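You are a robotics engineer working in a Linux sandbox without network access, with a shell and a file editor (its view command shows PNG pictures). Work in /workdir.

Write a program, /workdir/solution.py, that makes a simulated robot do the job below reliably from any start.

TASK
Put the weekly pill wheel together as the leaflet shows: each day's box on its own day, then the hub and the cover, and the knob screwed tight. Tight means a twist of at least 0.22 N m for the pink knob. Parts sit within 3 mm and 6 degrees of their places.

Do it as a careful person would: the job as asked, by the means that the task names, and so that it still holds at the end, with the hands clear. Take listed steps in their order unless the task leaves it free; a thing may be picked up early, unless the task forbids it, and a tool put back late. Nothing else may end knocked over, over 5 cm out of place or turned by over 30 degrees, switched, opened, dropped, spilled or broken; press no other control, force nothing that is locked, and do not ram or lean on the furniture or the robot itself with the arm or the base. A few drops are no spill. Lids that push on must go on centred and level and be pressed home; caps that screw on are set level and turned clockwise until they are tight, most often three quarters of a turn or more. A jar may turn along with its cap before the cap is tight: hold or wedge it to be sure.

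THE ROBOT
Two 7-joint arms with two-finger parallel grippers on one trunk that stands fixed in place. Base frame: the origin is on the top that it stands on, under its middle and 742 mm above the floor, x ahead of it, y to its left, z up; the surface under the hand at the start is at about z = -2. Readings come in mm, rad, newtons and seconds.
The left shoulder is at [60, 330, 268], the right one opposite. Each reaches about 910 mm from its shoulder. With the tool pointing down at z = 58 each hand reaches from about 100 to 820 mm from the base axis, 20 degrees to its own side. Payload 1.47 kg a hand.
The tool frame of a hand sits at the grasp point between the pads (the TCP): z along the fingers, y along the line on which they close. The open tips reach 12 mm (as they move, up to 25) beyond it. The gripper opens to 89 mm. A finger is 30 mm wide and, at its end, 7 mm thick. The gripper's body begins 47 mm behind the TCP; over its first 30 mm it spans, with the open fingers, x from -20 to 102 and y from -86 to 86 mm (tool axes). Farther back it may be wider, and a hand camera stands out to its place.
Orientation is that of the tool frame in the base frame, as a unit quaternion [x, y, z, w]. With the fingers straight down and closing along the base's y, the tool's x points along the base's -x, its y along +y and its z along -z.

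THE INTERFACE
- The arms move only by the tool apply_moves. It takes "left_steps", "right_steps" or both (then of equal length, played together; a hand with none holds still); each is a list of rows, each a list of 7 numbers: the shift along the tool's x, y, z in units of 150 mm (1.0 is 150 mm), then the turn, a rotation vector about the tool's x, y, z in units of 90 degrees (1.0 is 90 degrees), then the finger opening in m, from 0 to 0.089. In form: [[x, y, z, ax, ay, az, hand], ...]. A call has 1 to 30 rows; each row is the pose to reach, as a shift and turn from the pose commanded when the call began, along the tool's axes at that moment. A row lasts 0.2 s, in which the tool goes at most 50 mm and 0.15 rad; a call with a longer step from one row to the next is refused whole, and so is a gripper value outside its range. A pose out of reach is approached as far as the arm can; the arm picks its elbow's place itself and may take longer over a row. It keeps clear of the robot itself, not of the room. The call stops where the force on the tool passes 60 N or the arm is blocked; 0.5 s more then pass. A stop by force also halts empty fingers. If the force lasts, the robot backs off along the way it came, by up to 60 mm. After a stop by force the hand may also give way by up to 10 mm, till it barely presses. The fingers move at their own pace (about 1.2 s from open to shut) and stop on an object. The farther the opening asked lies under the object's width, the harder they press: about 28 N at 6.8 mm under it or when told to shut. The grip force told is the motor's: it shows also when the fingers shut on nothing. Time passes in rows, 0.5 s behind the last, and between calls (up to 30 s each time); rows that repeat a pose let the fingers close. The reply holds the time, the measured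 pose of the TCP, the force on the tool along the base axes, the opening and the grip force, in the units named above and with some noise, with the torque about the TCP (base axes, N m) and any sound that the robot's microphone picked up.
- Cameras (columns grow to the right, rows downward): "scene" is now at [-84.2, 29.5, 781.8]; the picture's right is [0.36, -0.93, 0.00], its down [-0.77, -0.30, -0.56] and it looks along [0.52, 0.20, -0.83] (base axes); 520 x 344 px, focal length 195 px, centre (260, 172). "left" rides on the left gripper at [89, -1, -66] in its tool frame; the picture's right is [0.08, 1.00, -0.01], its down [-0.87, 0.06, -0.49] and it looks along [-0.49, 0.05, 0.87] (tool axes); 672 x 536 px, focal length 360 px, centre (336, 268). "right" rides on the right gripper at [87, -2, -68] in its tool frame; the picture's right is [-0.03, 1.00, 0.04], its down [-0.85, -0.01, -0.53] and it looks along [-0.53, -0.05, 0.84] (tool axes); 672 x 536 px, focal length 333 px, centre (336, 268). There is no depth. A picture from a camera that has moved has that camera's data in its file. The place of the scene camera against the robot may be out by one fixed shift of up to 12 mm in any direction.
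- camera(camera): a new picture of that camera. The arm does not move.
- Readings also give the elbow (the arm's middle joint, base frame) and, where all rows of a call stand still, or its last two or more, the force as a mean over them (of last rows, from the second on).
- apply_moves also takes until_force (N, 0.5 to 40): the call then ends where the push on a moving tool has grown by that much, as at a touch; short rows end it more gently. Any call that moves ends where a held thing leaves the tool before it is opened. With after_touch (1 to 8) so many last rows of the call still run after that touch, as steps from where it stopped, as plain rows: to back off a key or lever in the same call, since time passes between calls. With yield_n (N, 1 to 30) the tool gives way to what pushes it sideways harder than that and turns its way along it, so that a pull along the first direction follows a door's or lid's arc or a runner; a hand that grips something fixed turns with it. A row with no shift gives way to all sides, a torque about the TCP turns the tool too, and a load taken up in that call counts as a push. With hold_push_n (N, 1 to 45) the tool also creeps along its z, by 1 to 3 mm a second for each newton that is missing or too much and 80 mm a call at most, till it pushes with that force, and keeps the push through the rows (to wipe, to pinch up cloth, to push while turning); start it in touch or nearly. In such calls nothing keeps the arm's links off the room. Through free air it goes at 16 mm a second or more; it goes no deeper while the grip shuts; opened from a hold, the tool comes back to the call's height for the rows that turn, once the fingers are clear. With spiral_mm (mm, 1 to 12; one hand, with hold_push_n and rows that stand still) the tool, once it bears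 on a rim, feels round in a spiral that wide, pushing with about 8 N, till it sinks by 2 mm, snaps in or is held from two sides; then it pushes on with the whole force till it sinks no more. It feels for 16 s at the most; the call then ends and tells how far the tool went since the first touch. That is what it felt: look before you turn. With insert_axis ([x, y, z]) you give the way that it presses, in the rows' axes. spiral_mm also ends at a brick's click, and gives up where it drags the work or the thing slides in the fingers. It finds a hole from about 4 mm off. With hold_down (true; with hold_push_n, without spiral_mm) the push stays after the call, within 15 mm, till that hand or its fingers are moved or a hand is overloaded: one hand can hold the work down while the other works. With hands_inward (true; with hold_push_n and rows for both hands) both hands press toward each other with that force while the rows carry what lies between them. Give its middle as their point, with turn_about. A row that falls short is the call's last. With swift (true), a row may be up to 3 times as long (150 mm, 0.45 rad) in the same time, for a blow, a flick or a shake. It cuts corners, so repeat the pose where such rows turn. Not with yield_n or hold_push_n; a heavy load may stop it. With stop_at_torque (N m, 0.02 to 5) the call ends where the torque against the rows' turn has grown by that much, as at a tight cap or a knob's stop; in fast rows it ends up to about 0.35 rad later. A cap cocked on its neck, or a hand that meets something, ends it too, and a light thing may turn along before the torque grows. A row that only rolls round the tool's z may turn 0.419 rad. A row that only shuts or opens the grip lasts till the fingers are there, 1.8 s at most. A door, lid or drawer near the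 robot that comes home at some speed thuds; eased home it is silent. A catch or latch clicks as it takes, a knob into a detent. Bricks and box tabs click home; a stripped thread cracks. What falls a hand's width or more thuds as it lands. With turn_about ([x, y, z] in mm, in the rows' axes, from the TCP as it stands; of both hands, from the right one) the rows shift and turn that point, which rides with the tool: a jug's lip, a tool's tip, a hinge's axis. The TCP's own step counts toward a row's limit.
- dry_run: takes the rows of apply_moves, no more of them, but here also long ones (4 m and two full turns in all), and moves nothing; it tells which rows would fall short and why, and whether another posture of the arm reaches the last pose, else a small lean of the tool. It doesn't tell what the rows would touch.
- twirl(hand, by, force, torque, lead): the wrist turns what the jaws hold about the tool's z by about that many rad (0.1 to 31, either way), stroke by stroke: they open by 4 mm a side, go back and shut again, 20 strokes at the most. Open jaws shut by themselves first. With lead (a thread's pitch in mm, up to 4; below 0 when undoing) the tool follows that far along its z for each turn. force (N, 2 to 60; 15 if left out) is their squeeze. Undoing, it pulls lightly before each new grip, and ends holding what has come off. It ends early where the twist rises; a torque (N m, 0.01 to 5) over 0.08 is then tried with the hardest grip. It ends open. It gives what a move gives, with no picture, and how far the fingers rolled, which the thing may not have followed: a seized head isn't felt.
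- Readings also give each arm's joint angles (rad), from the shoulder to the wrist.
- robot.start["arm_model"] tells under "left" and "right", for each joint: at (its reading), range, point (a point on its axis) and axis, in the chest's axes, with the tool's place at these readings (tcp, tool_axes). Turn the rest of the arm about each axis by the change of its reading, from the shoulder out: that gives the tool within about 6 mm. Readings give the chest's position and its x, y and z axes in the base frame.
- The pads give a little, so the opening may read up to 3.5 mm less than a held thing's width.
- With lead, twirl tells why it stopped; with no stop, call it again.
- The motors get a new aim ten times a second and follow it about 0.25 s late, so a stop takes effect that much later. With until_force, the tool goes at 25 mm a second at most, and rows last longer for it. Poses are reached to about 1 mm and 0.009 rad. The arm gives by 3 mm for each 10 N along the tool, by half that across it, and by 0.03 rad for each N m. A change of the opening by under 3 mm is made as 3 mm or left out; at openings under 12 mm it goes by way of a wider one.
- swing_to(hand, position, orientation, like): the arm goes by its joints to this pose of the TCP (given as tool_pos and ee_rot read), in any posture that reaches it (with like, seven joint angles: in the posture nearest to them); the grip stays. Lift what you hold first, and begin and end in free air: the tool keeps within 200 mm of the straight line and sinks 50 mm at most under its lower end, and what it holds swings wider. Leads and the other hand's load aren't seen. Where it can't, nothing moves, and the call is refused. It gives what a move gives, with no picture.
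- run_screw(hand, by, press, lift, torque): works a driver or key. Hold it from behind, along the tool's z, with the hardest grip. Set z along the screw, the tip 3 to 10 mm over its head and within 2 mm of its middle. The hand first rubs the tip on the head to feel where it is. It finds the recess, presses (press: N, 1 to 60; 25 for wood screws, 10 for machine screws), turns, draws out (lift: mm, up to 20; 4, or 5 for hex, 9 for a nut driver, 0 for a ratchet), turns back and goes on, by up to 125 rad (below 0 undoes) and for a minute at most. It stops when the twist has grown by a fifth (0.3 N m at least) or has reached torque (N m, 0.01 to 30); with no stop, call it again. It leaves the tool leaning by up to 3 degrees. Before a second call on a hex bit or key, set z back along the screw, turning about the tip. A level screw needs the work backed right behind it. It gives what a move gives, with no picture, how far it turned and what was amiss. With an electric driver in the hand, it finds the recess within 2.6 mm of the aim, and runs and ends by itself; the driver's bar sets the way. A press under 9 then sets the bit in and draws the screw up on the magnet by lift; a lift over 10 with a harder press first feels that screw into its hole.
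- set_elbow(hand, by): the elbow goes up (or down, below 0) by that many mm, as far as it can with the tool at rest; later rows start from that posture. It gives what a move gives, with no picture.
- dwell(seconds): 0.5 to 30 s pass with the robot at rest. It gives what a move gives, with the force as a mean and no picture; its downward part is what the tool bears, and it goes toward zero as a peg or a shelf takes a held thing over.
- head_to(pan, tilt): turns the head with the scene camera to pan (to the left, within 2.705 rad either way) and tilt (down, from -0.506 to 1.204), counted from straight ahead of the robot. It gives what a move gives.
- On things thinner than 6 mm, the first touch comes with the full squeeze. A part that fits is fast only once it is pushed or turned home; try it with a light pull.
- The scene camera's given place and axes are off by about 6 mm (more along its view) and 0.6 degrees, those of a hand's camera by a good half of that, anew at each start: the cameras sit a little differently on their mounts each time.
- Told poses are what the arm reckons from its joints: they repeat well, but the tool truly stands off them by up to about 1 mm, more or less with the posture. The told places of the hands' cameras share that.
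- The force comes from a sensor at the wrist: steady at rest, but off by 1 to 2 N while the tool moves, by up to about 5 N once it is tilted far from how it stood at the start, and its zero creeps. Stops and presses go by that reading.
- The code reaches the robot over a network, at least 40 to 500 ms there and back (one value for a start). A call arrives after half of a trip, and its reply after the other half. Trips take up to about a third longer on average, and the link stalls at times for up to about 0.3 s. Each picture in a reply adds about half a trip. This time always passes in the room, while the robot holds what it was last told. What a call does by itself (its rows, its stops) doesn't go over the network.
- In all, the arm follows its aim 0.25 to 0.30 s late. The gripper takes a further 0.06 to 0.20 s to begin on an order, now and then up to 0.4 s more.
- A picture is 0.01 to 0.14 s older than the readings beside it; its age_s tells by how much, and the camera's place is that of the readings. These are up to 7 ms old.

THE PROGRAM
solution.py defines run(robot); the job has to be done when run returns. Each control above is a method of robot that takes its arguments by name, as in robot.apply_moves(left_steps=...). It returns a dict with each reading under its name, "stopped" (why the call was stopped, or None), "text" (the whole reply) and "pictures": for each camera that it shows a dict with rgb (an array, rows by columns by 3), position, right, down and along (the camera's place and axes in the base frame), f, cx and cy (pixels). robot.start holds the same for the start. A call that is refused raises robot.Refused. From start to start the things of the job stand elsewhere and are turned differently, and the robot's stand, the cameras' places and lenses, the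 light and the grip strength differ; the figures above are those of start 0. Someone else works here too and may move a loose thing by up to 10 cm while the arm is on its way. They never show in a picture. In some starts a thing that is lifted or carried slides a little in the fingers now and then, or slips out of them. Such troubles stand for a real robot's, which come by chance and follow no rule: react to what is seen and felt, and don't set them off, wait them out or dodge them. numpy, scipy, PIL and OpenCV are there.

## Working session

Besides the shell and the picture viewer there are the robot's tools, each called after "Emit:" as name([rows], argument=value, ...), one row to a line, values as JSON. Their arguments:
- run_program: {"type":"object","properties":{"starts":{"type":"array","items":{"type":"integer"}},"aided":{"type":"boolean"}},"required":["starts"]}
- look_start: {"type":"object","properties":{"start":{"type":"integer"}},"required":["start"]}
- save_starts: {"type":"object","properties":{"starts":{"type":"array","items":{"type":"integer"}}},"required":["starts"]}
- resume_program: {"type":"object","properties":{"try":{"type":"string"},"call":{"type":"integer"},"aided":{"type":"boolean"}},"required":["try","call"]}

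Start 0 reads:
t: 0.0
left_tool_pos: [405.8, 281.7, 305.1]
left_ee_rot: [0.0, 1.0, 0.0, 0.0]
left_wrist_force: [0.0, 0.0, 0.0]
left_torque: [0.0, 0.0, 0.0]
left_finger_gap: 88.8
left_gripper_force: 0.0
left_joint angles: [1.187, -0.689, -0.773, 2.218, -0.463, 1.468, -2.548]
left_elbow: [35.0, 489.9, 518.1]
right_tool_pos: [445.5, -125.8, 279.8]
right_ee_rot: [0.0, 1.0, 0.0, 0.0]
right_wrist_force: [0.0, 0.0, 0.0]
right_torque: [0.0, 0.0, 0.0]
right_finger_gap: 88.8
right_gripper_force: 0.2
right_joint angles: [0.843, -0.148, -0.333, 2.044, -0.051, 1.239, -2.613]
right_elbow: [77.0, -337.1, 565.2]
chest position: [-0.0, -0.2, 268.0]
chest axes: [[1.0, 0.0, 0.0], [0.0, 1.0, 0.0], [0.0, 0.0, 1.0]]
head pan, tilt: [0.372, 0.974]
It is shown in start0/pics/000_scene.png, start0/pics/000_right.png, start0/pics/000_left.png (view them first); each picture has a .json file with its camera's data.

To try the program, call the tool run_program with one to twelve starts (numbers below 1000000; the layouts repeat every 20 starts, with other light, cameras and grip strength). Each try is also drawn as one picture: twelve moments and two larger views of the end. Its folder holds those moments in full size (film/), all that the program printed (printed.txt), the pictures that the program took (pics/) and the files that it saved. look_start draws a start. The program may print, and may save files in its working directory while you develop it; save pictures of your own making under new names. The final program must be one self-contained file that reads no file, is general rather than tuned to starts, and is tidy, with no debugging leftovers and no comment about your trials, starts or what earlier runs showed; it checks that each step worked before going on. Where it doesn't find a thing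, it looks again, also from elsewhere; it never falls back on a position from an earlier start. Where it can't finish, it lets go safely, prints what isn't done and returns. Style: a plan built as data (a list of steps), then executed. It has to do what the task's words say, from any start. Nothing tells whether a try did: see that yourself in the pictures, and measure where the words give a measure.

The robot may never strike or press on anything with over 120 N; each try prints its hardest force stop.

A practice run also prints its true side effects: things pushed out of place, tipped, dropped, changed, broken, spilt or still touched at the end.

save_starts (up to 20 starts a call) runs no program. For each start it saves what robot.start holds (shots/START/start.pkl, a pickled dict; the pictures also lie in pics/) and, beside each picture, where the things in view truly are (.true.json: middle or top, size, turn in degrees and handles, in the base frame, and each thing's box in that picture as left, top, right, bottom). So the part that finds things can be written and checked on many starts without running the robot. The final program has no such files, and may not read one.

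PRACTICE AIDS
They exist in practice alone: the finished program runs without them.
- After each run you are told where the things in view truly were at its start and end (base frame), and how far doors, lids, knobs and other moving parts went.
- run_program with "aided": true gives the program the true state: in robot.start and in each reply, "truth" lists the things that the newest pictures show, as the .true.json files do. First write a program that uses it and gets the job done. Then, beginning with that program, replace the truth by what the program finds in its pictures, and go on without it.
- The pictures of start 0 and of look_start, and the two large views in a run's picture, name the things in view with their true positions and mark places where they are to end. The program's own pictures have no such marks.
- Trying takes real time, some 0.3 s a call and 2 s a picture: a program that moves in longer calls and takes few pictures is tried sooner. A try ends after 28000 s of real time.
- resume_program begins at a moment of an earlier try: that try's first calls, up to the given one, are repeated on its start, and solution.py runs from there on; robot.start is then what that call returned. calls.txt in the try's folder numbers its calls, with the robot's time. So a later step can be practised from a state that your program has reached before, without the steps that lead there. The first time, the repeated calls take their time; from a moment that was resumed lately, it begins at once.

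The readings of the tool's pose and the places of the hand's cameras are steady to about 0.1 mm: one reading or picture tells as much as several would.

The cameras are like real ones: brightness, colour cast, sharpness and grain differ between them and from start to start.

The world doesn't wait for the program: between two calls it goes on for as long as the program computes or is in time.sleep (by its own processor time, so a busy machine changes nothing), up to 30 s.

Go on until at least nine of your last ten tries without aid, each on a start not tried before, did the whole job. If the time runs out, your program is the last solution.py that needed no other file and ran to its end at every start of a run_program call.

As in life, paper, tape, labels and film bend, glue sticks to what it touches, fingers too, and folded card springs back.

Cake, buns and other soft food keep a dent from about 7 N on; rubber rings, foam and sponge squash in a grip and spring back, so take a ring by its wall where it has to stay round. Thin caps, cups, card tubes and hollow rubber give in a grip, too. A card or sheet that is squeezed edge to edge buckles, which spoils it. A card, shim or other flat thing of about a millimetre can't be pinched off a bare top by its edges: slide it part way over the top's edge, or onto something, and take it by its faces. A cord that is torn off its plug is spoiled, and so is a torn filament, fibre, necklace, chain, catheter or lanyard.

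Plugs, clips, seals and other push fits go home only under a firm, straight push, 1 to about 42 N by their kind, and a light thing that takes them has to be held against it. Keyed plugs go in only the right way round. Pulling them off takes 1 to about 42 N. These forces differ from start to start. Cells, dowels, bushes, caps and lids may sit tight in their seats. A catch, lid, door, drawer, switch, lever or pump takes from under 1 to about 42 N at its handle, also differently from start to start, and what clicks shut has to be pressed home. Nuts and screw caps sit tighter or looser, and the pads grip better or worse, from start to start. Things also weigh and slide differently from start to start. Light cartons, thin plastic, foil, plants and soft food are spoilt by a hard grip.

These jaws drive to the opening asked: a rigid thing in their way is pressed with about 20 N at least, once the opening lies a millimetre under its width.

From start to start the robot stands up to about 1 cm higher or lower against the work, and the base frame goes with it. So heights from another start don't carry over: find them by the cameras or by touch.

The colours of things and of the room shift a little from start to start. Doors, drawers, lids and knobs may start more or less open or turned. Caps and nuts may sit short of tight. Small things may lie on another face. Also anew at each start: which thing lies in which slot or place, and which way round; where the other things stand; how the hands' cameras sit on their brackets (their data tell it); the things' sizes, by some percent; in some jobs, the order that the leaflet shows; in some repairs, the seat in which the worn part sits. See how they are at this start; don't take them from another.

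```bash
cd /workdir && ls -laR . | head -50 && cat start0/pics/*.json && nproc && free -g && python3 -c "import cv2, numpy, scipy; print(cv2.__version__, numpy.__version__, scipy.__version__)"
```

```text
.:
total 16
drwxr-xr-x  4 agent agent 4096 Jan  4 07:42 .
drwxr-xr-x 22 root  root  4096 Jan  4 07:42 ..
drwxr-xr-x  2 agent agent 4096 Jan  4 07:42 pics
drwxr-xr-x  3 agent agent 4096 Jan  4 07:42 start0

./pics:
total 8
drwxr-xr-x 2 agent agent 4096 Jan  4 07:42 .
drwxr-xr-x 4 agent agent 4096 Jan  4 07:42 ..

./start0:
total 12
drwxr-xr-x 3 agent agent 4096 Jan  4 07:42 .
drwxr-xr-x 4 agent agent 4096 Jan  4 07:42 ..
drwxr-xr-x 2 agent agent 4096 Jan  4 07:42 pics

./start0/pics:
total 1188
drwxr-xr-x 2 agent agent   4096 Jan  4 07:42 .
drwxr-xr-x 3 agent agent   4096 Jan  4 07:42 ..
-rw-r--r-- 1 agent agent    195 Jan  1  1970 000_left.json
-rw-r--r-- 1 agent agent 521225 Jan  1  1970 000_left.png
-rw-r--r-- 1 agent agent    197 Jan  1  1970 000_right.json
-rw-r--r-- 1 agent agent 425385 Jan  1  1970 000_right.png
-rw-r--r-- 1 agent agent    192 Jan  1  1970 000_scene.json
-rw-r--r-- 1 agent agent 243702 Jan  1  1970 000_scene.png
{"position": [317.1, 280.9, 371.6], "right": [-0.0802, 0.9967, 0.0124], "down": [0.8662, 0.0636, 0.4955], "along": [0.4931, 0.0505, -0.8685], "f": 360.1, "cx": 336.0, "cy": 268.0, "age_s": 0.104}{"position": [358.6, -127.8, 348.4], "right": [0.0332, 0.9987, -0.0382], "down": [0.845, -0.0076, 0.5348], "along": [0.5338, -0.0501, -0.8442], "f": 332.7, "cx": 336.0, "cy": 268.0, "age_s": 0.082}{"position": [-84.2, 29.5, 781.8], "right": [0.3625, -0.932, 0.0], "down": [-0.771, -0.2999, -0.5617], "along": [0.5235, 0.2036, -0.8273], "f": 195.2, "cx": 260.0, "cy": 172.0, "age_s": 0.095}2
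               total        used        free      shared  buff/cache   available
Mem:               3           0           3           0           0           3
Swap:              0           0           0
4.12.0 2.3.5 1.16.1
```

View /workdir/start0/pics/000_scene.png

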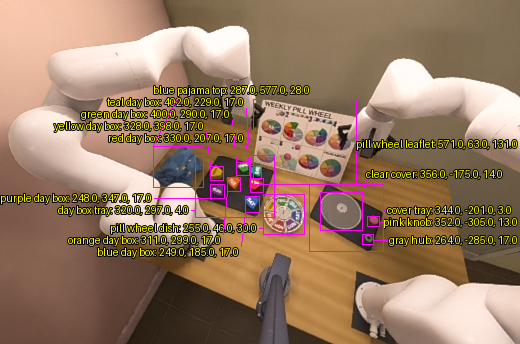

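View /workdir/start0/pics/000_right.png

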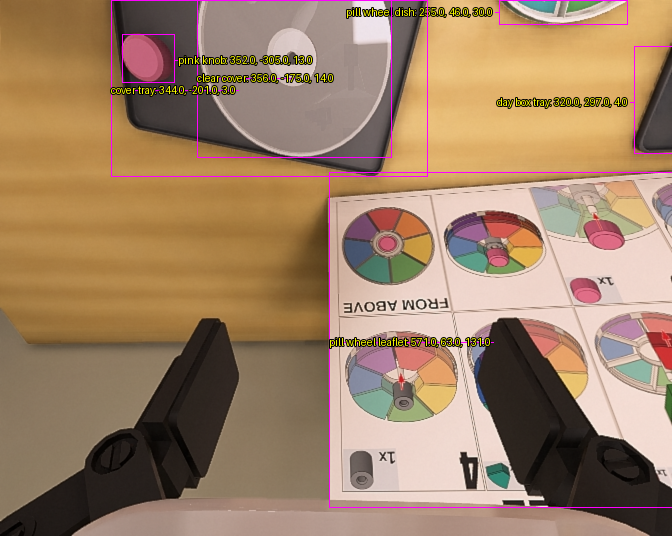

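View /workdir/start0/pics/000_left.png

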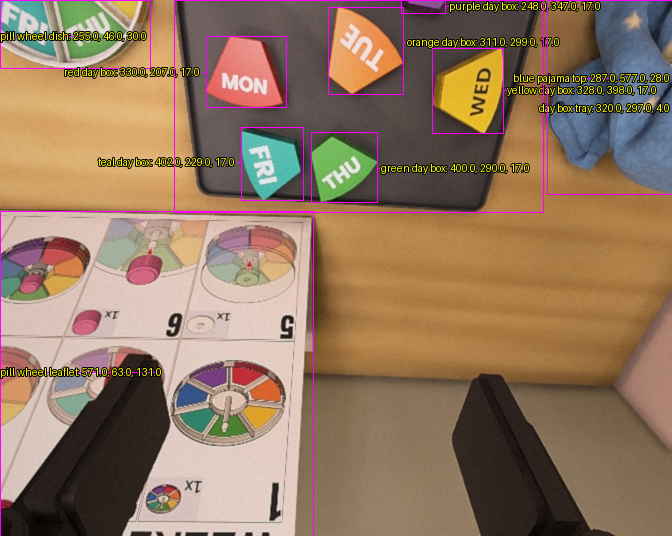

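Emit:
save_starts(starts=[0,1,2,3,4,5,6,7,8,9,10,11,12,13,14,15,16,17,18,19])

```text
shots/0: start.pkl, pics/000_scene.true.json, pics/000_right.true.json, pics/000_left.true.json
shots/1: start.pkl, pics/000_scene.true.json, pics/000_right.true.json, pics/000_left.true.json
shots/2: start.pkl, pics/000_scene.true.json, pics/000_right.true.json, pics/000_left.true.json
shots/3: start.pkl, pics/000_scene.true.json, pics/000_right.true.json, pics/000_left.true.json
shots/4: start.pkl, pics/000_scene.true.json, pics/000_right.true.json, pics/000_left.true.json
shots/5: start.pkl, pics/000_scene.true.json, pics/000_right.true.json, pics/000_left.true.json
shots/6: start.pkl, pics/000_scene.true.json, pics/000_right.true.json, pics/000_left.true.json
shots/7: start.pkl, pics/000_scene.true.json, pics/000_right.true.json, pics/000_left.true.json
shots/8: start.pkl, pics/000_scene.true.json, pics/000_right.true.json, pics/000_left.true.json
shots/9: start.pkl, pics/000_scene.true.json, pics/000_right.true.json, pics/000_left.true.json
shots/10: start.pkl, pics/000_scene.true.json, pics/000_right.true.json, pics/000_left.true.json
shots/11: start.pkl, pics/000_scene.true.json, pics/000_right.true.json, pics/000_left.true.json
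shots/12: start.pkl, pics/000_scene.true.json, pics/000_right.true.json, pics/000_left.true.json
shots/13: start.pkl, pics/000_scene.true.json, pics/000_right.true.json, pics/000_left.true.json
shots/14: start.pkl, pics/000_scene.true.json, pics/000_right.true.json, pics/000_left.true.json
shots/15: start.pkl, pics/000_scene.true.json, pics/000_right.true.json, pics/000_left.true.json
shots/16: start.pkl, pics/000_scene.true.json, pics/000_right.true.json, pics/000_left.true.json
shots/17: start.pkl, pics/000_scene.true.json, pics/000_right.true.json, pics/000_left.true.json
shots/18: start.pkl, pics/000_scene.true.json, pics/000_right.true.json, pics/000_left.true.json
shots/19: start.pkl, pics/000_scene.true.json, pics/000_right.true.json, pics/000_left.true.json
```

```bash
cd /workdir && ls shots/0 shots/0/pics && cat shots/0/pics/000_scene.true.json && python3 -c "
import pickle
d=pickle.load(open('shots/0/start.pkl','rb'))
for k,v in d.items():
    if k=='pictures':
        for c,p in v.items(): print(c,{a:(b if a!='rgb' else b.shape) for a,b in p.items()})
    else: print(repr(k),v)
"
```

```text
shots/0:
pics
start.pkl

shots/0/pics:
000_left.json
000_left.png
000_left.true.json
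000_right.json
000_right.png
000_right.true.json
000_scene.json
000_scene.png
000_scene.true.json
{"time_s": 0.0, "things": [{"name": "pill wheel dish", "centre": [255.0, 46.0, 30.0], "size": [168.0, 168.0, 65.0], "yaw": -91.0, "tilt": 0, "foot_top_z": [-2.0, 63.0], "box": [263, 194, 304, 234]}, {"name": "red day box", "centre": [330.0, 207.0, 17.0], "size": [66.0, 50.0, 29.0], "yaw": 87.0, "tilt": 0, "foot_top_z": [2.0, 31.0], "box": [250, 178, 263, 192]}, {"name": "orange day box", "centre": [311.0, 299.0, 17.0], "size": [66.0, 50.0, 29.0], "yaw": -120.0, "tilt": 0, "foot_top_z": [2.0, 31.0], "box": [227, 177, 240, 191]}, {"name": "yellow day box", "centre": [328.0, 398.0, 17.0], "size": [66.0, 50.0, 29.0], "yaw": -176.0, "tilt": 0, "foot_top_z": [2.0, 31.0], "box": [210, 166, 223, 180]}, {"name": "green day box", "centre": [400.0, 290.0, 17.0], "size": [66.0, 50.0, 29.0], "yaw": 131.0, "tilt": 0, "foot_top_z": [2.0, 31.0], "box": [236, 162, 249, 175]}, {"name": "teal day box", "centre": [402.0, 229.0, 17.0], "size": [66.0, 50.0, 29.0], "yaw": 16.0, "tilt": 0, "foot_top_z": [2.0, 31.0], "box": [250, 165, 261, 179]}, {"name": "blue day box", "centre": [249.0, 185.0, 17.0], "size": [66.0, 50.0, 29.0], "yaw": -122.0, "tilt": 0, "foot_top_z": [2.0, 31.0], "box": [245, 196, 259, 212]}, {"name": "purple day box", "centre": [248.0, 347.0, 17.0], "size": [66.0, 50.0, 29.0], "yaw": -94.0, "tilt": 0, "foot_top_z": [2.0, 31.0], "box": [210, 184, 224, 198]}, {"name": "gray hub", "centre": [264.0, -285.0, 17.0], "size": [28.0, 28.0, 30.0], "yaw": 76.0, "tilt": 0, "foot_top_z": [2.0, 32.0], "box": [362, 234, 373, 244]}, {"name": "clear cover", "centre": [356.0, -175.0, 14.0], "size": [168.0, 168.0, 24.0], "yaw": 21.0, "tilt": 0, "foot_top_z": [2.0, 26.0], "box": [320, 192, 362, 230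]}, {"name": "pink knob", "centre": [352.0, -305.0, 13.0], "size": [35.0, 35.0, 23.0], "yaw": 150.0, "tilt": 0, "foot_top_z": [2.0, 25.0], "box": [367, 216, 379, 226]}, {"name": "pill wheel leaflet", "centre": [571.0, 63.0, 131.0], "size": [420.0, 193.0, 265.0], "yaw": -87.0, "tilt": 0, "foot_top_z": [-2.0, 263.0], "box": [253, 99, 356, 184]}, {"name": "cover tray", "centre": [344.0, -201.0, 3.0], "size": [256.0, 191.0, 11.0], "yaw": -103.0, "tilt": 0, "foot_top_z": [-2.0, 9.0], "box": [309, 184, 383, 251]}, {"name": "day box tray", "centre": [320.0, 297.0, 4.0], "size": [299.0, 247.0, 11.0], "yaw": -89.0, "tilt": 0, "foot_top_z": [-2.0, 9.0], "box": [195, 155, 274, 217]}, {"name": "blue pajama top", "centre": [287.0, 577.0, 28.0], "corners": [[190.0, 527.0, -1.0], [341.0, 482.0, 7.0], [386.0, 590.0, 59.0], [210.0, 680.0, 0.0]], "top_z": 98.0, "own_corners": [[311.0, 588.0, 10.0], [289.0, 596.0, -1.0], [223.0, 662.0, -1.0], [319.0, 479.0, 14.0]], "lies_open": 0.22, "neck": [237.0, 557.0, 0.0], "box": [153, 146, 203, 187]}]}'stopped' None
'text' t: 0.0
left_tool_pos: [405.8, 281.7, 305.1]
left_ee_rot: [0.0, 1.0, 0.0, 0.0]
left_wrist_force: [0.0, 0.0, 0.0]
left_torque: [0.0, 0.0, 0.0]
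left_finger_gap: 88.8
left_gripper_force: 0.0
left_joint angles: [1.187, -0.689, -0.773, 2.218, -0.463, 1.468, -2.548]
left_elbow: [35.0, 489.9, 518.1]
right_tool_pos: [445.5, -125.8, 279.8]
right_ee_rot: [0.0, 1.0, 0.0, 0.0]
right_wrist_force: [0.0, 0.0, 0.0]
right_torque: [0.0, 0.0, 0.0]
right_finger_gap: 88.8
right_gripper_force: 0.2
right_joint angles: [0.843, -0.148, -0.333, 2.044, -0.051, 1.239, -2.613]
right_elbow: [77.0, -337.1, 565.2]
chest position: [-0.0, -0.2, 268.0]
chest axes: [[1.0, 0.0, 0.0], [0.0, 1.0, 0.0], [0.0, 0.0, 1.0]]
head pan, tilt: [0.372, 0.974]
't' 0.0
'left_tool_pos' [405.8, 281.7, 305.1]
'left_ee_rot' [0.0, 1.0, 0.0, 0.0]
'left_wrist_force' [0.0, 0.0, 0.0]
'left_torque' [0.0, 0.0, 0.0]
'left_finger_gap' 88.8
'left_gripper_force' 0.0
'left_joint angles' [1.187, -0.689, -0.773, 2.218, -0.463, 1.468, -2.548]
'left_elbow' [35.0, 489.9, 518.1]
'right_tool_pos' [445.5, -125.8, 279.8]
'right_ee_rot' [0.0, 1.0, 0.0, 0.0]
'right_wrist_force' [0.0, 0.0, 0.0]
'right_torque' [0.0, 0.0, 0.0]
'right_finger_gap' 88.8
'right_gripper_force' 0.2
'right_joint angles' [0.843, -0.148, -0.333, 2.044, -0.051, 1.239, -2.613]
'right_elbow' [77.0, -337.1, 565.2]
'chest position' [-0.0, -0.2, 268.0]
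'chest axes' [[1.0, 0.0, 0.0], [0.0, 1.0, 0.0], [0.0, 0.0, 1.0]]
'head pan, tilt' [0.372, 0.974]
scene {'position': array([-84.2,  29.5, 781.8]), 'right': array([ 0.3625, -0.932 ,  0.    ]), 'down': array([-0.771 , -0.2999, -0.5617]), 'along': array([ 0.5235,  0.2036, -0.8273]), 'f': 195.2, 'cx': 260.0, 'cy': 172.0, 'age_s': 0.095, 'rgb': (344, 520, 3)}
right {'position': array([ 358.6, -127.8,  348.4]), 'right': array([ 0.0332,  0.9987, -0.0382]), 'down': array([ 0.845 , -0.0076,  0.5348]), 'along': array([ 0.5338, -0.0501, -0.8442]), 'f': 332.7, 'cx': 336.0, 'cy': 268.0, 'age_s': 0.082, 'rgb': (536, 672, 3)}
left {'position': array([317.1, 280.9, 371.6]), 'right': array([-0.0802,  0.9967,  0.0124]), 'down': array([0.8662, 0.0636, 0.4955]), 'along': array([ 0.4931,  0.0505, -0.8685]), 'f': 360.1, 'cx': 336.0, 'cy': 268.0, 'age_s': 0.104, 'rgb': (536, 672, 3)}
'arm_model' {'left': {'at': [1.18735, -0.68923, -0.77283, 2.21849, -0.46251, 1.468, -2.54766], 'range': [[-3.05433, 3.05433], [-2.02458, 2.05949], [-3.05433, 3.05433], [-0.05236, 3.15905], [-3.05433, 3.05433], [-1.65806, 3.10669], [-3.05433, 3.05433]], 'point': [[60.0, 330.0, 0.0], [60.0, 330.0, 0.0], [-9.7, 502.8, 226.2], [35.1, 489.6, 250.1], [342.8, 323.8, 283.9], [342.8, 323.8, 283.9], [405.9, 281.3, 187.0]], 'axis': [[0.0, 0.0, -1.0], [0.9274, 0.3741, 0.0], [0.2379, -0.5897, -0.7717], [0.4624, 0.7675, -0.444], [-0.8248, 0.5561, 0.1025], [0.559, 0.8291, -0.0002], [0.0, 0.0003, 1.0]], 'slides': [False, False, False, False, False, False, False], 'tcp': [405.9, 281.3, 37.2], 'tool_axes': [[-1.0, -0.0007, 0.0], [-0.0007, 1.0, -0.0003], [0.0, -0.0003, -1.0]]}, 'right': {'at': [0.84369, -0.14783, -0.33406, 2.04291, -0.05096, 1.23901, -2.61241], 'range': [[-3.05433, 3.05433], [-2.02458, 2.05949], [-3.05433, 3.05433],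 [-0.05236, 3.15905], [-3.05433, 3.05433], [-1.65806, 3.10669], [-3.05433, 3.05433]], 'point': [[60.0, -330.0, 0.0], [60.0, -330.0, 0.0], [31.3, -362.2, 289.8], [76.8, -337.0, 297.1], [380.0, -164.1, 258.7], [380.0, -164.1, 258.7], [445.5, -125.7, 161.7]], 'axis': [[0.0, 0.0, 1.0], [-0.7471, 0.6647, 0.0], [-0.0979, -0.11, 0.9891], [-0.4903, 0.8702, 0.0483], [0.8158, 0.4778, -0.3259], [-0.5053, 0.8629, 0.0001], [-0.0003, 0.0, -1.0]], 'slides': [False, False, False, False, False, False, False], 'tcp': [445.5, -125.7, 11.9], 'tool_axes': [[-1.0, -0.0006, 0.0003], [-0.0006, 1.0, 0.0], [-0.0003, 0.0, -1.0]]}}
```

```bash
cd /workdir && cat > summ.py <<'E'
import json,pickle
for s in range(20):
    t=json.load(open(f'shots/{s}/pics/000_scene.true.json'))['things']
    d=pickle.load(open(f'shots/{s}/start.pkl','rb'))
    print('---',s,d['left_tool_pos'],d['right_tool_pos'],d['head pan, tilt'], [round(d['pictures'][c]['f']) for c in ('scene','left','right')])
    o=[]
    for x in t:
        n=x['name']
        if 'day box' in n and 'tray' not in n:
            if n.startswith('red') or x['tilt']!=0: o.append(f"{n[:6]} {x['size']} t{x['tilt']}")
            continue
        o.append(f"{n.replace('pill wheel ','')} {[int(v) for v in x['centre']]} {[int(v) for v in x.get('size',[])]} y{x.get('yaw')}"+(f" t{x.get('tilt')}" if x.get('tilt') else '')+(f" {x['foot_top_z']}" if 'dish' in n else ''))
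    print('; '.join(o).replace(', ',',').replace('.0',''))
E
python3 summ.py
python3 -c "
from PIL import Image
import pickle
W=Image.new('RGB',(520*3,344*4))
for s in range(12):
    d=pickle.load(open(f'shots/{s}/start.pkl','rb'))
    W.paste(Image.fromarray(d['pictures']['scene']['rgb']),(520*(s%3),344*(s//3)))
W.save('/tmp/a.png')
"
```

```text
--- 0 [405.8, 281.7, 305.1] [445.5, -125.8, 279.8] [0.372, 0.974] [195, 360, 333]
dish [255,46,30] [168,168,65] y-91 [-2,63]; red da [66,50,29] t0; gray hub [264,-285,17] [28,28,30] y76; clear cover [356,-175,14] [168,168,24] y21; pink knob [352,-305,13] [35,35,23] y150; leaflet [571,63,131] [420,193,265] y-87; cover tray [344,-201,3] [256,191,11] y-103; day box tray [320,297,4] [299,247,11] y-89; blue pajama top [287,577,28] [] yNone
--- 1 [470.3, 339.3, 337.6] [384.6, -74.1, 314.6] [0.216, 1.107] [221, 336, 368]
dish [348,60,24] [160,160,62] y-76 [-7,55]; red da [62,47,28] t0; gray hub [262,-314,12] [27,27,29] y157; clear cover [297,-165,8] [160,160,23] y154; pink knob [338,-306,8] [33,33,22] y102; leaflet [585,-8,126] [420,193,265] y-84; cover tray [302,-196,-1] [290,203,11] y-83; day box tray [300,317,-1] [259,243,11] y-91
--- 2 [467.1, 258.8, 232.8] [448.4, -114.0, 252.1] [-0.003, 1.054] [251, 337, 337]
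dish [384,11,26] [163,163,63] y-85 [-6,57]; red da [63,48,28] t0; gray hub [258,-317,13] [27,27,29] y-44; clear cover [360,-199,10] [163,163,23] y40; pink knob [386,-317,10] [33,33,22] y-57; day box tray [337,277,0] [294,226,11] y-86; leaflet [599,53,127] [420,193,265] y-91; cover tray [343,-240,0] [259,210,12] y-98; blue pajama top [326,550,24] [] yNone
--- 3 [448.0, 290.4, 254.0] [449.1, -111.9, 242.4] [0.199, 1.082] [201, 337, 311]
dish [266,89,19] [144,144,55] y-103 [-9,46]; red da [56,43,25] t0; gray hub [246,-317,8] [24,24,26] y62; clear cover [274,-174,5] [144,144,20] y-31; pink knob [314,-300,5] [30,30,19] y-167; leaflet [570,79,124] [420,193,265] y-95; day box tray [342,341,-4] [269,248,10] y-94; cover tray [282,-209,-3] [259,203,11] y-85; blue pajama top [332,632,21] [] yNone
--- 4 [403.7, 226.4, 262.3] [450.6, -103.7, 255.3] [-0.007, 1.058] [196, 373, 386]
dish [265,75,28] [167,167,64] y-122 [-5,60]; red da [65,50,29] t0; gray hub [192,-358,15] [28,28,30] y177; clear cover [253,-219,12] [167,167,24] y-34; pink knob [306,-352,11] [34,34,23] y74; leaflet [547,18,128] [420,193,265] y-96; day box tray [297,342,1] [259,254,12] y-100; cover tray [251,-261,1] [285,203,12] y-93; blue pajama top [320,586,25] [] yNone
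--- 5 [427.4, 177.6, 248.6] [364.2, -143.8, 331.2] [-0.049, 1.059] [247, 386, 314]
dish [312,27,27] [156,156,60] y-111 [-3,57]; red da [61,46,27] t0; gray hub [339,-352,15] [26,26,28] y117; clear cover [384,-259,12] [156,156,22] y89; pink knob [452,-357,11] [32,32,21] y179; leaflet [612,110,130] [420,193,265] y-81; day box tray [339,295,3] [288,241,11] y-89; cover tray [388,-275,2] [250,188,11] y-88
--- 6 [449.3, 112.2, 249.6] [418.1, -197.8, 291.2] [-0.23, 1.07] [206, 375, 335]
dish [261,-19,25] [159,159,61] y-16 [-5,56]; red da [62,47,27] t0; gray hub [204,-383,13] [26,26,28] y30; clear cover [288,-254,10] [159,159,22] y41; pink knob [305,-368,10] [33,33,21] y-62; leaflet [541,-19,127] [420,193,265] y-95; day box tray [311,230,0] [281,259,10] y-92; cover tray [281,-292,0] [259,211,12] y-90
--- 7 [438.7, 303.7, 242.9] [452.2, -99.8, 271.6] [0.117, 1.018] [199, 389, 342]
dish [399,81,21] [160,160,61] y106 [-10,52]; red da [62,47,28] t0; gray hub [311,-342,9] [27,27,29] y117; clear cover [341,-200,6] [160,160,23] y-43; pink knob [423,-292,5] [33,33,22] y-143; day box tray [287,321,-4] [259,245,11] y-80; leaflet [602,89,123] [420,193,265] y-82; cover tray [350,-228,-4] [256,189,11] y-81; blue pajama top [259,600,20] [] yNone
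--- 8 [387.2, 382.7, 288.5] [461.2, -40.6, 266.0] [0.086, 1.063] [259, 355, 348]
dish [307,131,19] [150,150,58] y82 [-10,48]; red da [59,45,26] t0; gray hub [330,-240,8] [25,25,27] y69; clear cover [396,-97,5] [150,150,21] y89; pink knob [436,-246,5] [31,31,20] y143; leaflet [616,120,123] [420,193,265] y-84; day box tray [352,379,-4] [290,244,10] y-84; cover tray [384,-145,-4] [288,211,11] y-91; blue pajama top [291,659,20] [] yNone
--- 9 [425.6, 181.4, 268.0] [437.4, -149.2, 254.7] [-0.037, 1.052] [243, 326, 315]
dish [382,19,25] [157,157,60] y95 [-5,55]; red da [61,46,27] t0; gray hub [367,-333,13] [26,26,28] y40; clear cover [385,-205,10] [157,157,22] y-54; pink knob [432,-313,10] [32,32,21] y-100; leaflet [586,139,128] [420,193,265] y-88; cover tray [386,-227,1] [279,188,12] y-84; day box tray [328,291,1] [278,250,12] y-88
--- 10 [381.6, 262.0, 301.8] [446.4, -122.9, 242.1] [0.173, 1.101] [256, 370, 366]
dish [268,52,28] [154,154,59] y27 [-2,58]; red da [60,46,27] t0; gray hub [301,-291,16] [26,26,28] y2; clear cover [344,-165,13] [154,154,22] y52; pink knob [418,-302,12] [32,32,21] y-31; cover tray [350,-205,4] [278,211,11] y-82; leaflet [567,75,131] [420,193,265] y-89; day box tray [287,318,3] [267,230,10] y-87; blue pajama top [238,570,28] [] yNone
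--- 11 [367.0, 493.1, 339.6] [462.9, -4.1, 239.0] [0.155, 1.1] [259, 380, 316]
dish [283,105,22] [162,162,62] y16 [-9,53]; red da [63,48,28] t0; gray hub [248,-249,9] [27,27,29] y58; clear cover [292,-149,6] [162,162,23] y130; pink knob [353,-253,6] [33,33,22] y-118; leaflet [541,89,123] [420,193,265] y-95; cover tray [290,-161,-4] [267,201,12] y-91; blue pajama top [278,633,20] [] yNone; day box tray [302,366,-4] [303,233,10] y-90
--- 12 [412.9, 209.1, 247.7] [380.4, -94.6, 323.8] [0.037, 1.019] [265, 343, 338]
dish [410,34,27] [150,150,58] y-10 [-2,56]; red da [58,44,26] t0; gray hub [296,-305,16] [25,25,27] y43; clear cover [349,-205,13] [150,150,21] y98; pink knob [360,-310,13] [31,31,20] y107; day box tray [390,303,4] [273,236,11] y-103; leaflet [607,-26,131] [420,193,265] y-92; cover tray [338,-240,4] [252,191,11] y-96; blue pajama top [392,583,28] [] yNone
--- 13 [380.8, 92.3, 337.2] [356.0, -295.1, 330.1] [-0.229, 1.114] [256, 350, 374]
dish [261,-96,24] [152,152,59] y112 [-6,53]; red da [59,45,26] t0; gray hub [210,-459,12] [25,25,27] y-15; clear cover [259,-327,9] [152,152,21] y165; pink knob [307,-434,9] [31,31,20] y-167; cover tray [277,-351,0] [262,207,11] y-92; day box tray [324,191,-1] [293,226,10] y-97; leaflet [544,-106,127] [420,193,265] y-97
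--- 14 [383.0, 259.0, 283.7] [441.8, -139.5, 246.3] [0.215, 1.023] [208, 330, 366]
dish [348,51,22] [153,153,59] y-97 [-7,52]; red da [60,45,26] t0; gray hub [328,-308,11] [25,25,27] y101; clear cover [357,-157,8] [153,153,22] y10; pink knob [390,-277,7] [31,31,21] y6; cover tray [351,-211,-1] [271,199,11] y-82; day box tray [304,296,-1] [283,256,11] y-86; leaflet [581,83,126] [420,193,265] y-85
--- 15 [408.2, 216.6, 279.1] [440.0, -144.3, 251.6] [0.192, 1.201] [269, 367, 320]
dish [342,57,28] [163,163,63] y-69 [-4,59]; red da [63,48,28] t0; gray hub [334,-313,15] [27,27,29] y-40; clear cover [367,-188,12] [163,163,23] y-126; pink knob [402,-298,11] [33,33,22] y176; cover tray [376,-221,2] [253,188,11] y-84; leaflet [591,66,129] [420,193,265] y-87; day box tray [308,320,2] [300,254,10] y-86
--- 16 [394.3, 242.0, 286.0] [454.1, -88.3, 240.3] [0.161, 1.063] [219, 335, 341]
dish [303,67,20] [145,145,56] y-134 [-8,47]; red da [57,43,25] t0; gray hub [294,-309,9] [24,24,26] y124; clear cover [337,-180,6] [145,145,20] y4; pink knob [389,-323,5] [30,30,20] y134; leaflet [623,58,124] [420,193,265] y-87; cover tray [341,-209,-3] [289,194,11] y-86; day box tray [370,328,-3] [299,241,10] y-89
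--- 17 [460.9, 268.6, 242.0] [446.8, -122.2, 278.2] [0.291, 1.112] [196, 373, 355]
dish [363,36,30] [156,156,60] y78 [0,60]; red da [61,46,27] t0; gray hub [310,-347,17] [26,26,28] y6; clear cover [337,-191,14] [156,156,22] y130; pink knob [389,-320,14] [32,32,21] y-39; day box tray [326,322,5] [295,230,12] y-83; leaflet [589,27,132] [420,193,265] y-84; cover tray [331,-236,5] [278,201,11] y-82; blue pajama top [279,581,29] [] yNone
--- 18 [425.6, 376.7, 287.2] [462.4, -9.3, 230.9] [0.265, 1.042] [257, 353, 356]
dish [344,107,21] [155,155,59] y-77 [-9,50]; red da [60,46,27] t0; gray hub [325,-206,9] [26,26,28] y27; clear cover [360,-69,6] [155,155,22] y-74; pink knob [413,-199,5] [32,32,21] y-3; leaflet [595,123,123] [420,193,265] y-86; cover tray [360,-119,-4] [259,201,11] y-86; day box tray [353,356,-3] [289,231,11] y-97; blue pajama top [277,645,20] [] yNone
--- 19 [378.9, 98.6, 316.4] [475.4, -243.6, 235.3] [-0.15, 1.131] [233, 323, 322]
dish [232,-20,27] [156,156,60] y19 [-3,57]; red da [61,46,27] t0; gray hub [277,-352,16] [26,26,28] y77; clear cover [296,-247,13] [156,156,22] y-40; pink knob [366,-357,12] [32,32,21] y-73; cover tray [315,-271,3] [278,215,12] y-81; leaflet [541,4,130] [420,193,265] y-80; day box tray [274,231,3] [278,224,11] y-81
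```

View /tmp/a.png

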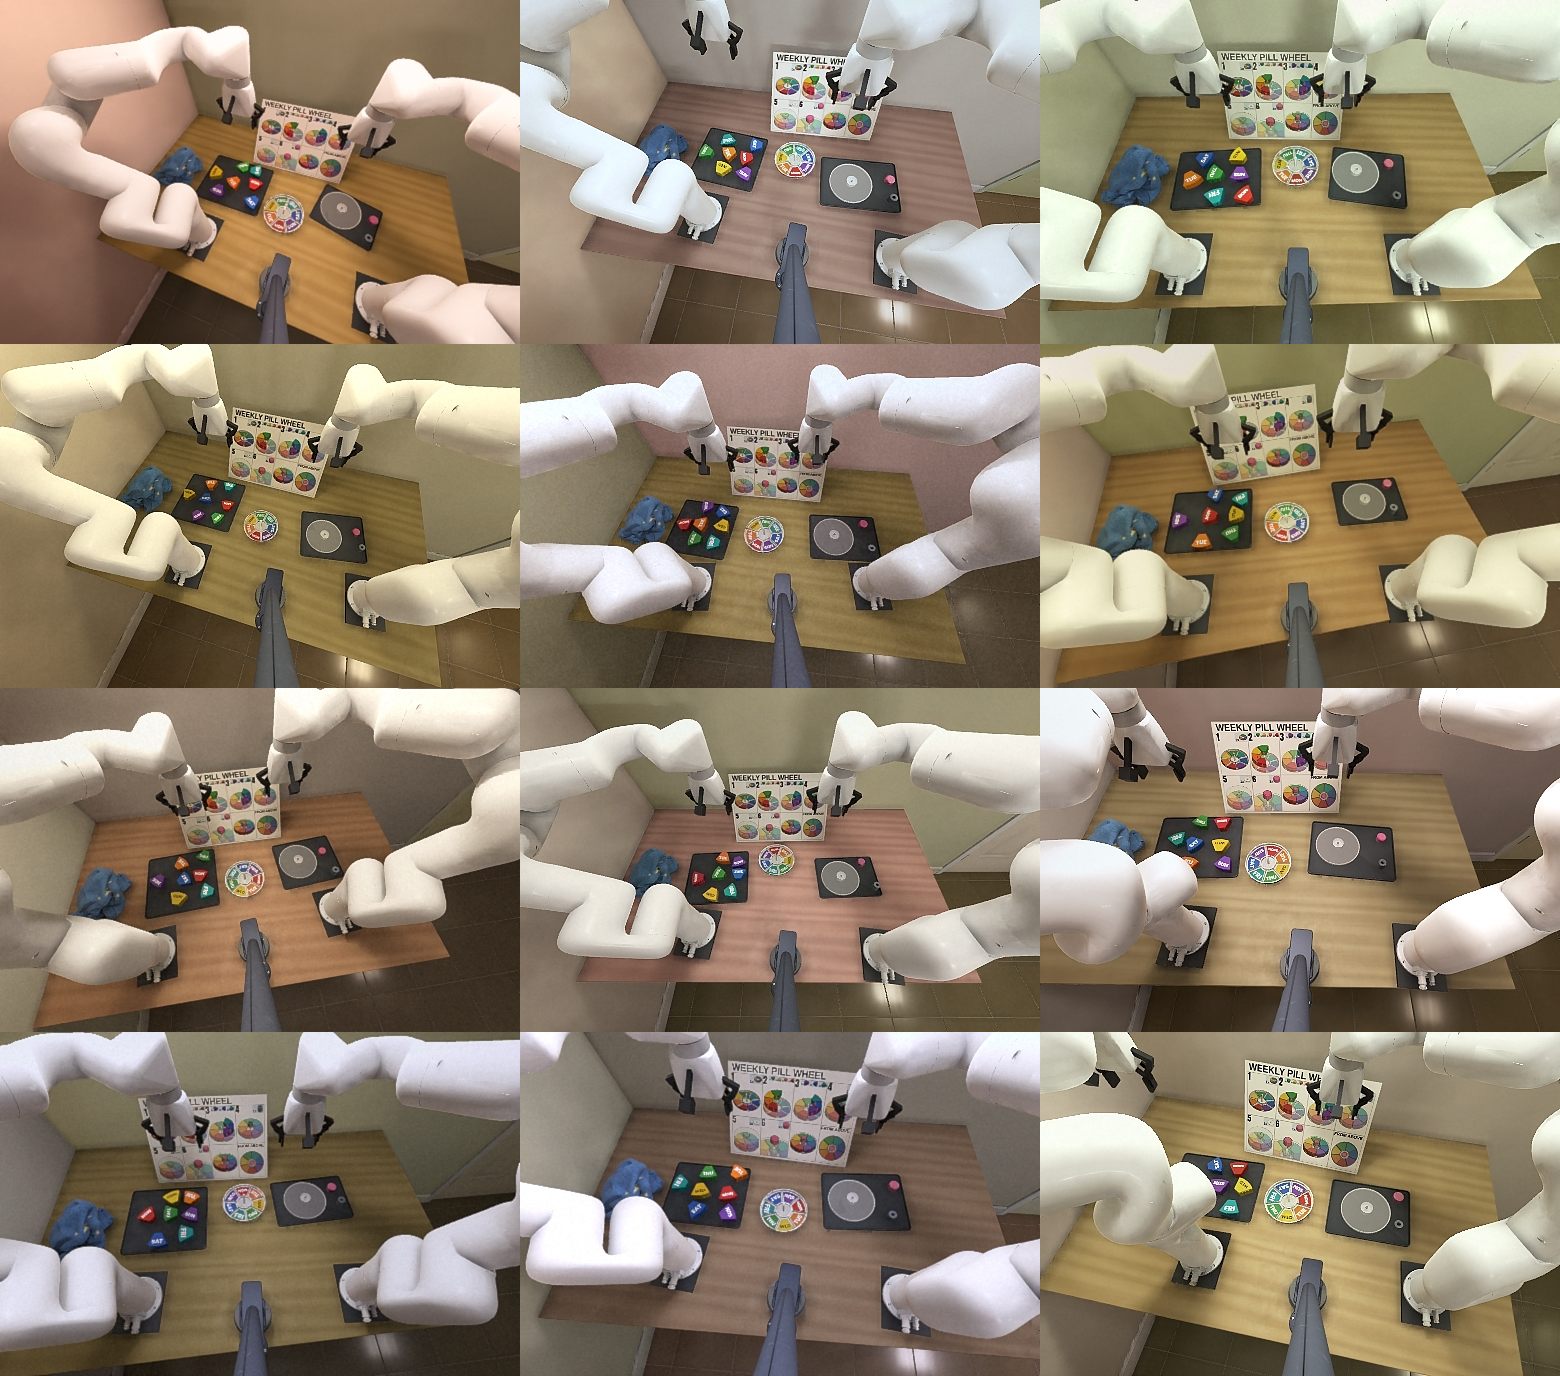

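```bash
mkdir -p /workdir/dev && cd /workdir && cat > dev/base.py <<'E'
import pickle, json
import numpy as np
from scipy.spatial.transform import Rotation as Rot

def down(yaw=0.0, pitch=0.0):
    """yaw deg about z; pitch deg: >0 tips the tool z toward the tool's -x (forward)."""
    return (Rot.from_euler('z', yaw, degrees=True) * Rot.from_euler('y', -pitch, degrees=True) * Rot.from_quat([0, 1, 0, 0]))

class Arm:
    def __init__(s, robot, name):
        s.r, s.n = robot, name
        st = robot.start
        s.p = np.array(st[name + '_tool_pos'], float)
        s.R = Rot.from_quat(st[name + '_ee_rot'])
        s.g = min(89, st[name + '_finger_gap'])
        s.last = st
    def sync(s):
        s.p = np.array(s.last[s.n + '_tool_pos'], float); s.R = Rot.from_quat(s.last[s.n + '_ee_rot'])
    def go(s, p=None, R=None, g=None, step=40, astep=0.14, hold=0, **kw):
        p = s.p if p is None else np.array(p, float)
        R = s.R if R is None else R
        g = s.g if g is None else g
        while True:
            d = s.R.inv().apply(p - s.p); rv = (s.R.inv() * R).as_rotvec()
            n = max(1, int(np.ceil(max(np.linalg.norm(d) / step, np.linalg.norm(rv) / astep))))
            m = min(n, 30 - hold)
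            rows = [[*(d * k / n / 150), *(rv * k / n / (np.pi / 2)), g / 1000] for k in range(1, m + 1)]
            rows += [rows[-1]] * hold
            rows = [[float(v) for v in r] for r in rows]
            o = s.r.apply_moves(**{s.n + '_steps': rows}, **kw)
            s.last = o; s.g = g
            s.p = s.p + (p - s.p) * m / n; s.R = s.R * Rot.from_rotvec(rv * m / n)
            if o['stopped']:
                print('STOP', o['stopped']); s.sync(); return o
            if m == n: return o
    def say(s, tag=''):
        o = s.last; n = s.n
        print(tag, 't', o['t'], 'cmd', s.p.round(1), 'pos', o[n + '_tool_pos'], 'rerr', np.degrees((Rot.from_quat(o[n + '_ee_rot']) * s.R.inv()).as_rotvec()).round(2), 'F', o[n + '_wrist_force'], 'T', o[n + '_torque'], 'gap', o[n + '_finger_gap'], o[n + '_gripper_force'], 'q', o[n + '_joint angles'])
    def cam_in_tool(s):
        st = s.r.start; c = st['pictures'][s.n]
        R = Rot.from_quat(st[s.n + '_ee_rot'])
        return R.inv().apply(c['position'] - np.array(st[s.n + '_tool_pos'])), R.inv().apply(np.array([c['right'], c['down'], c['along']]))
    def snap(s, name):
        o = s.r.camera(camera=s.n)
        pickle.dump({k: v for k, v in o.items()}, open(name + '.pkl', 'wb'))
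        return o
    def look(s, target, dist, yaw, elev, name, off=12):
        """camera ray 'off' deg above the optical axis passes through target; elev = angle of that ray from vertical."""
        R = down(yaw, elev - (30 - off))
        ray = Rot.from_euler('z', yaw, degrees=True).apply([np.sin(np.radians(elev)), 0, -np.cos(np.radians(elev))])
        c = np.array(target) - ray * dist
        s.go(c - R.apply([88, -1, -67]), R)
        s.say(name)
        return s.snap(name)
def things(o):
    t = o['truth']
    if isinstance(t, dict): t = t['things']
    return {x['name']: x for x in t}
E
cat dev/base.py > solution.py; cat >> solution.py <<'E'
def run(robot):
    T = things(robot.start)
    L, R = Arm(robot, 'left'), Arm(robot, 'right')
    o = R.go([330, -300, 300]); print(o['text']); print(o.keys(), list(o['pictures']))
    L.go([300, 280, 330])
    lf = np.array(T['pill wheel leaflet']['centre']) + [-25, 0, 0]
    L.look(lf + [0, 100, 20], 290, 0, 55, 'leaf_a', off=15)
    L.look(lf + [0, -100, 20], 290, 0, 55, 'leaf_b', off=15)
    d = np.array(T['pill wheel dish']['centre']); d[2] = 10
    L.look(d, 250, 0, 0, 'dish_top', off=15)
    L.look(d, 220, -90, 45, 'dish_side', off=15)
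    L.look(d, 230, -90, 62, 'dish_side2', off=15)
    L.go(L.p + [0, 0, 100])
    b = np.array(T['day box tray']['centre'])
    L.look(b, 380, 0, 0, 'tray', off=15)
    b = np.array(T['red day box']['centre'])
    L.look(b, 190, 0, 45, 'box', off=15)
    L.go([330, 330, 300], down())
    b = np.array(T['clear cover']['centre'])
    R.look(b, 260, 0, 0, 'cover_top', off=15)
    R.look(b, 220, 40, 55, 'cover_side', off=15)
    R.go(R.p + [0, 0, 60])
    b = np.array(T['gray hub']['centre'])
    R.look(b, 170, 0, 20, 'hub', off=15)
    b = np.array(T['pink knob']['centre'])
    R.look(b, 170, 0, 50, 'knob', off=15)
E
```

```text
(no output)
```

Emit:
run_program(starts=[0], aided=true)

```text
start 0: the program ran to its end; ended at 38 s after 27 calls; force stops 0; side effects: none; picture: runs/002_start0/film.png
truly, at the start (base frame, mm): pill wheel dish middle [255.0, 46.0, 30.0], turned -91.0 degrees; red day box middle [330.0, 207.0, 17.0], turned 87.0 degrees; orange day box middle [311.0, 299.0, 17.0], turned -120.0 degrees; yellow day box middle [328.0, 398.0, 17.0], turned -176.0 degrees; green day box middle [400.0, 290.0, 17.0], turned 131.0 degrees; teal day box middle [402.0, 229.0, 17.0], turned 16.0 degrees; blue day box middle [249.0, 185.0, 17.0], turned -122.0 degrees; purple day box middle [248.0, 347.0, 17.0], turned -94.0 degrees; gray hub middle [264.0, -285.0, 17.0], turned 76.0 degrees; clear cover middle [356.0, -175.0, 14.0], turned 21.0 degrees; pink knob middle [352.0, -305.0, 13.0], turned 150.0 degrees; pill wheel leaflet middle [571.0, 63.0, 131.0], turned -87.0 degrees; cover tray middle [344.0, -201.0, 3.0], turned -103.0 degrees; day box tray middle [320.0, 297.0, 4.0], turned -89.0 degrees; blue pajama top middle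 [287.0, 577.0, 28.0], its own corners (two of the hem, then the upper outer ends) [[311.0, 588.0, 10.0], [289.0, 596.0, -1.0], [223.0, 662.0, -1.0], [319.0, 479.0, 14.0]], the middle of its top edge [237.0, 557.0, 0.0], 22% lying open
truly, at the end (base frame, mm): pill wheel dish middle [255.0, 46.0, 30.0], turned -91.0 degrees; red day box middle [330.0, 207.0, 17.0], turned 87.0 degrees; orange day box middle [311.0, 299.0, 17.0], turned -120.0 degrees; yellow day box middle [328.0, 398.0, 17.0], turned -176.0 degrees; green day box middle [400.0, 290.0, 17.0], turned 131.0 degrees; teal day box middle [402.0, 229.0, 17.0], turned 16.0 degrees; blue day box middle [249.0, 185.0, 17.0], turned -122.0 degrees; purple day box middle [248.0, 347.0, 17.0], turned -94.0 degrees; gray hub middle [264.0, -285.0, 17.0], turned 76.0 degrees; clear cover middle [356.0, -175.0, 14.0], turned 21.0 degrees; pink knob middle [352.0, -305.0, 13.0], turned 150.0 degrees; cover tray middle [344.0, -201.0, 3.0], turned -103.0 degrees; day box tray middle [320.0, 297.0, 4.0], turned -89.0 degrees; pill wheel leaflet middle [571.0, 63.0, 131.0], turned -87.0 degrees
, 'left_joint angles', 'left_elbow', 'right_tool_pos', 'right_ee_rot', 'right_wrist_force', 'right_torque', 'right_finger_gap', 'right_gripper_force', 'right_joint angles', 'right_elbow', "right joints allow a turn about the tool's z of", 'chest position', 'chest axes', 'head pan, tilt', 'truth', 'pictures']) []
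leaf_a t 5.9 cmd [418.9 164.  322.6] pos [419.1, 163.5, 322.8] rerr [0.03 0.38 0.25] F [-0.2, -0.5, -0.2] T [0.05, -0.06, 0.04] gap 88.8 0.1 q [1.012, -0.75, -0.335, 2.583, -0.887, 0.897, -1.993]
leaf_b t 8.1 cmd [418.9 -36.  322.6] pos [419.6, -36.5, 322.3] rerr [0.03 0.27 0.25] F [0.1, -0.4, -0.2] T [0.05, -0.01, 0.04] gap 88.8 0.0 q [1.121, -0.164, -0.119, 2.131, -0.773, 0.918, -1.731]
dish_top t 10.7 cmd [322.7  47.  172.5] pos [322.5, 46.4, 172.7] rerr [-0.01  0.06 -0.11] F [-0.4, 0.2, 0.2] T [-0.02, -0.06, 0.01] gap 88.8 0.1 q [1.114, -0.066, -0.379, 2.255, 0.166, 1.147, -2.489]
dish_side t 14.8 cmd [256.   91.9 151.5] pos [257.1, 88.8, 152.5] rerr [1.08 0.93 2.52] F [-0.5, 0.1, 0.1] T [-0.01, -0.07, 0.04] gap 88.8 0.1 q [1.89, -2.018, -1.278, 2.887, -1.436, 1.573, -3.06]
dish_side2 t 16.2 cmd [256.  140.1 136.6] pos [257.5, 89.3, 152.6] rerr [18.16  1.29  2.55] F [-0.5, 0.2, 0.3] T [-0.01, -0.07, 0.03] gap 88.8 0.0 q [1.892, -2.016, -1.276, 2.885, -1.435, 1.573, -3.058]
tray t 21.6 cmd [387.7 298.  296.5] pos [387.6, 198.0, 351.3] rerr [17.91  1.3   2.87] F [0.4, 0.3, -0.3] T [-0.03, 0.06, 0.03] gap 88.8 0.0 q [2.22, -0.724, -1.208, 1.7, -0.567, 2.112, -2.004]
box t 24.0 cmd [305.4 208.  137.3] pos [303.5, 156.4, 173.4] rerr [17.69  1.38  2.48] F [0.5, -0.4, -0.2] T [0.06, 0.02, 0.06] gap 88.8 0.1 q [1.981, -0.864, -0.833, 2.733, -1.121, 1.543, -1.422]
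cover_top t 29.0 cmd [ 423.7 -174.   186.5] pos [423.4, -173.7, 186.8] rerr [0.03 0.06 0.23] F [0.0, 0.1, -0.1] T [-0.01, 0.02, 0.0] gap 88.8 0.0 q [0.843, -0.009, -0.485, 2.142, 0.091, 1.255, -2.827]
cover_side t 31.8 cmd [ 301.9 -219.1  145.4] pos [321.8, -210.8, 152.3] rerr [-2.95  8.94 -5.99] F [0.4, 0.2, -0.1] T [-0.04, 0.05, -0.05] gap 88.8 0.0 q [0.775, -1.183, -0.848, 3.161, -0.958, 0.63, -2.857]
hub t 36.0 cmd [ 299.4 -284.   117.7] pos [308.6, -277.5, 129.9] rerr [-3.07  8.78 -5.99] F [0.0, 0.1, -0.3] T [-0.01, 0.0, 0.0] gap 88.8 0.1 q [1.004, -0.768, -0.78, 2.806, -0.6, 1.115, -2.313]
knob t 38.0 cmd [ 332.3 -304.   117.9] pos [339.1, -300.1, 126.6] rerr [-3.22  8.7  -6.19] F [-0.1, -0.1, 0.0] T [0.02, -0.02, 0.0] gap 88.8 0.0 q [0.651, -0.998, -0.663, 3.115, -1.166, 0.771, -2.094]
```

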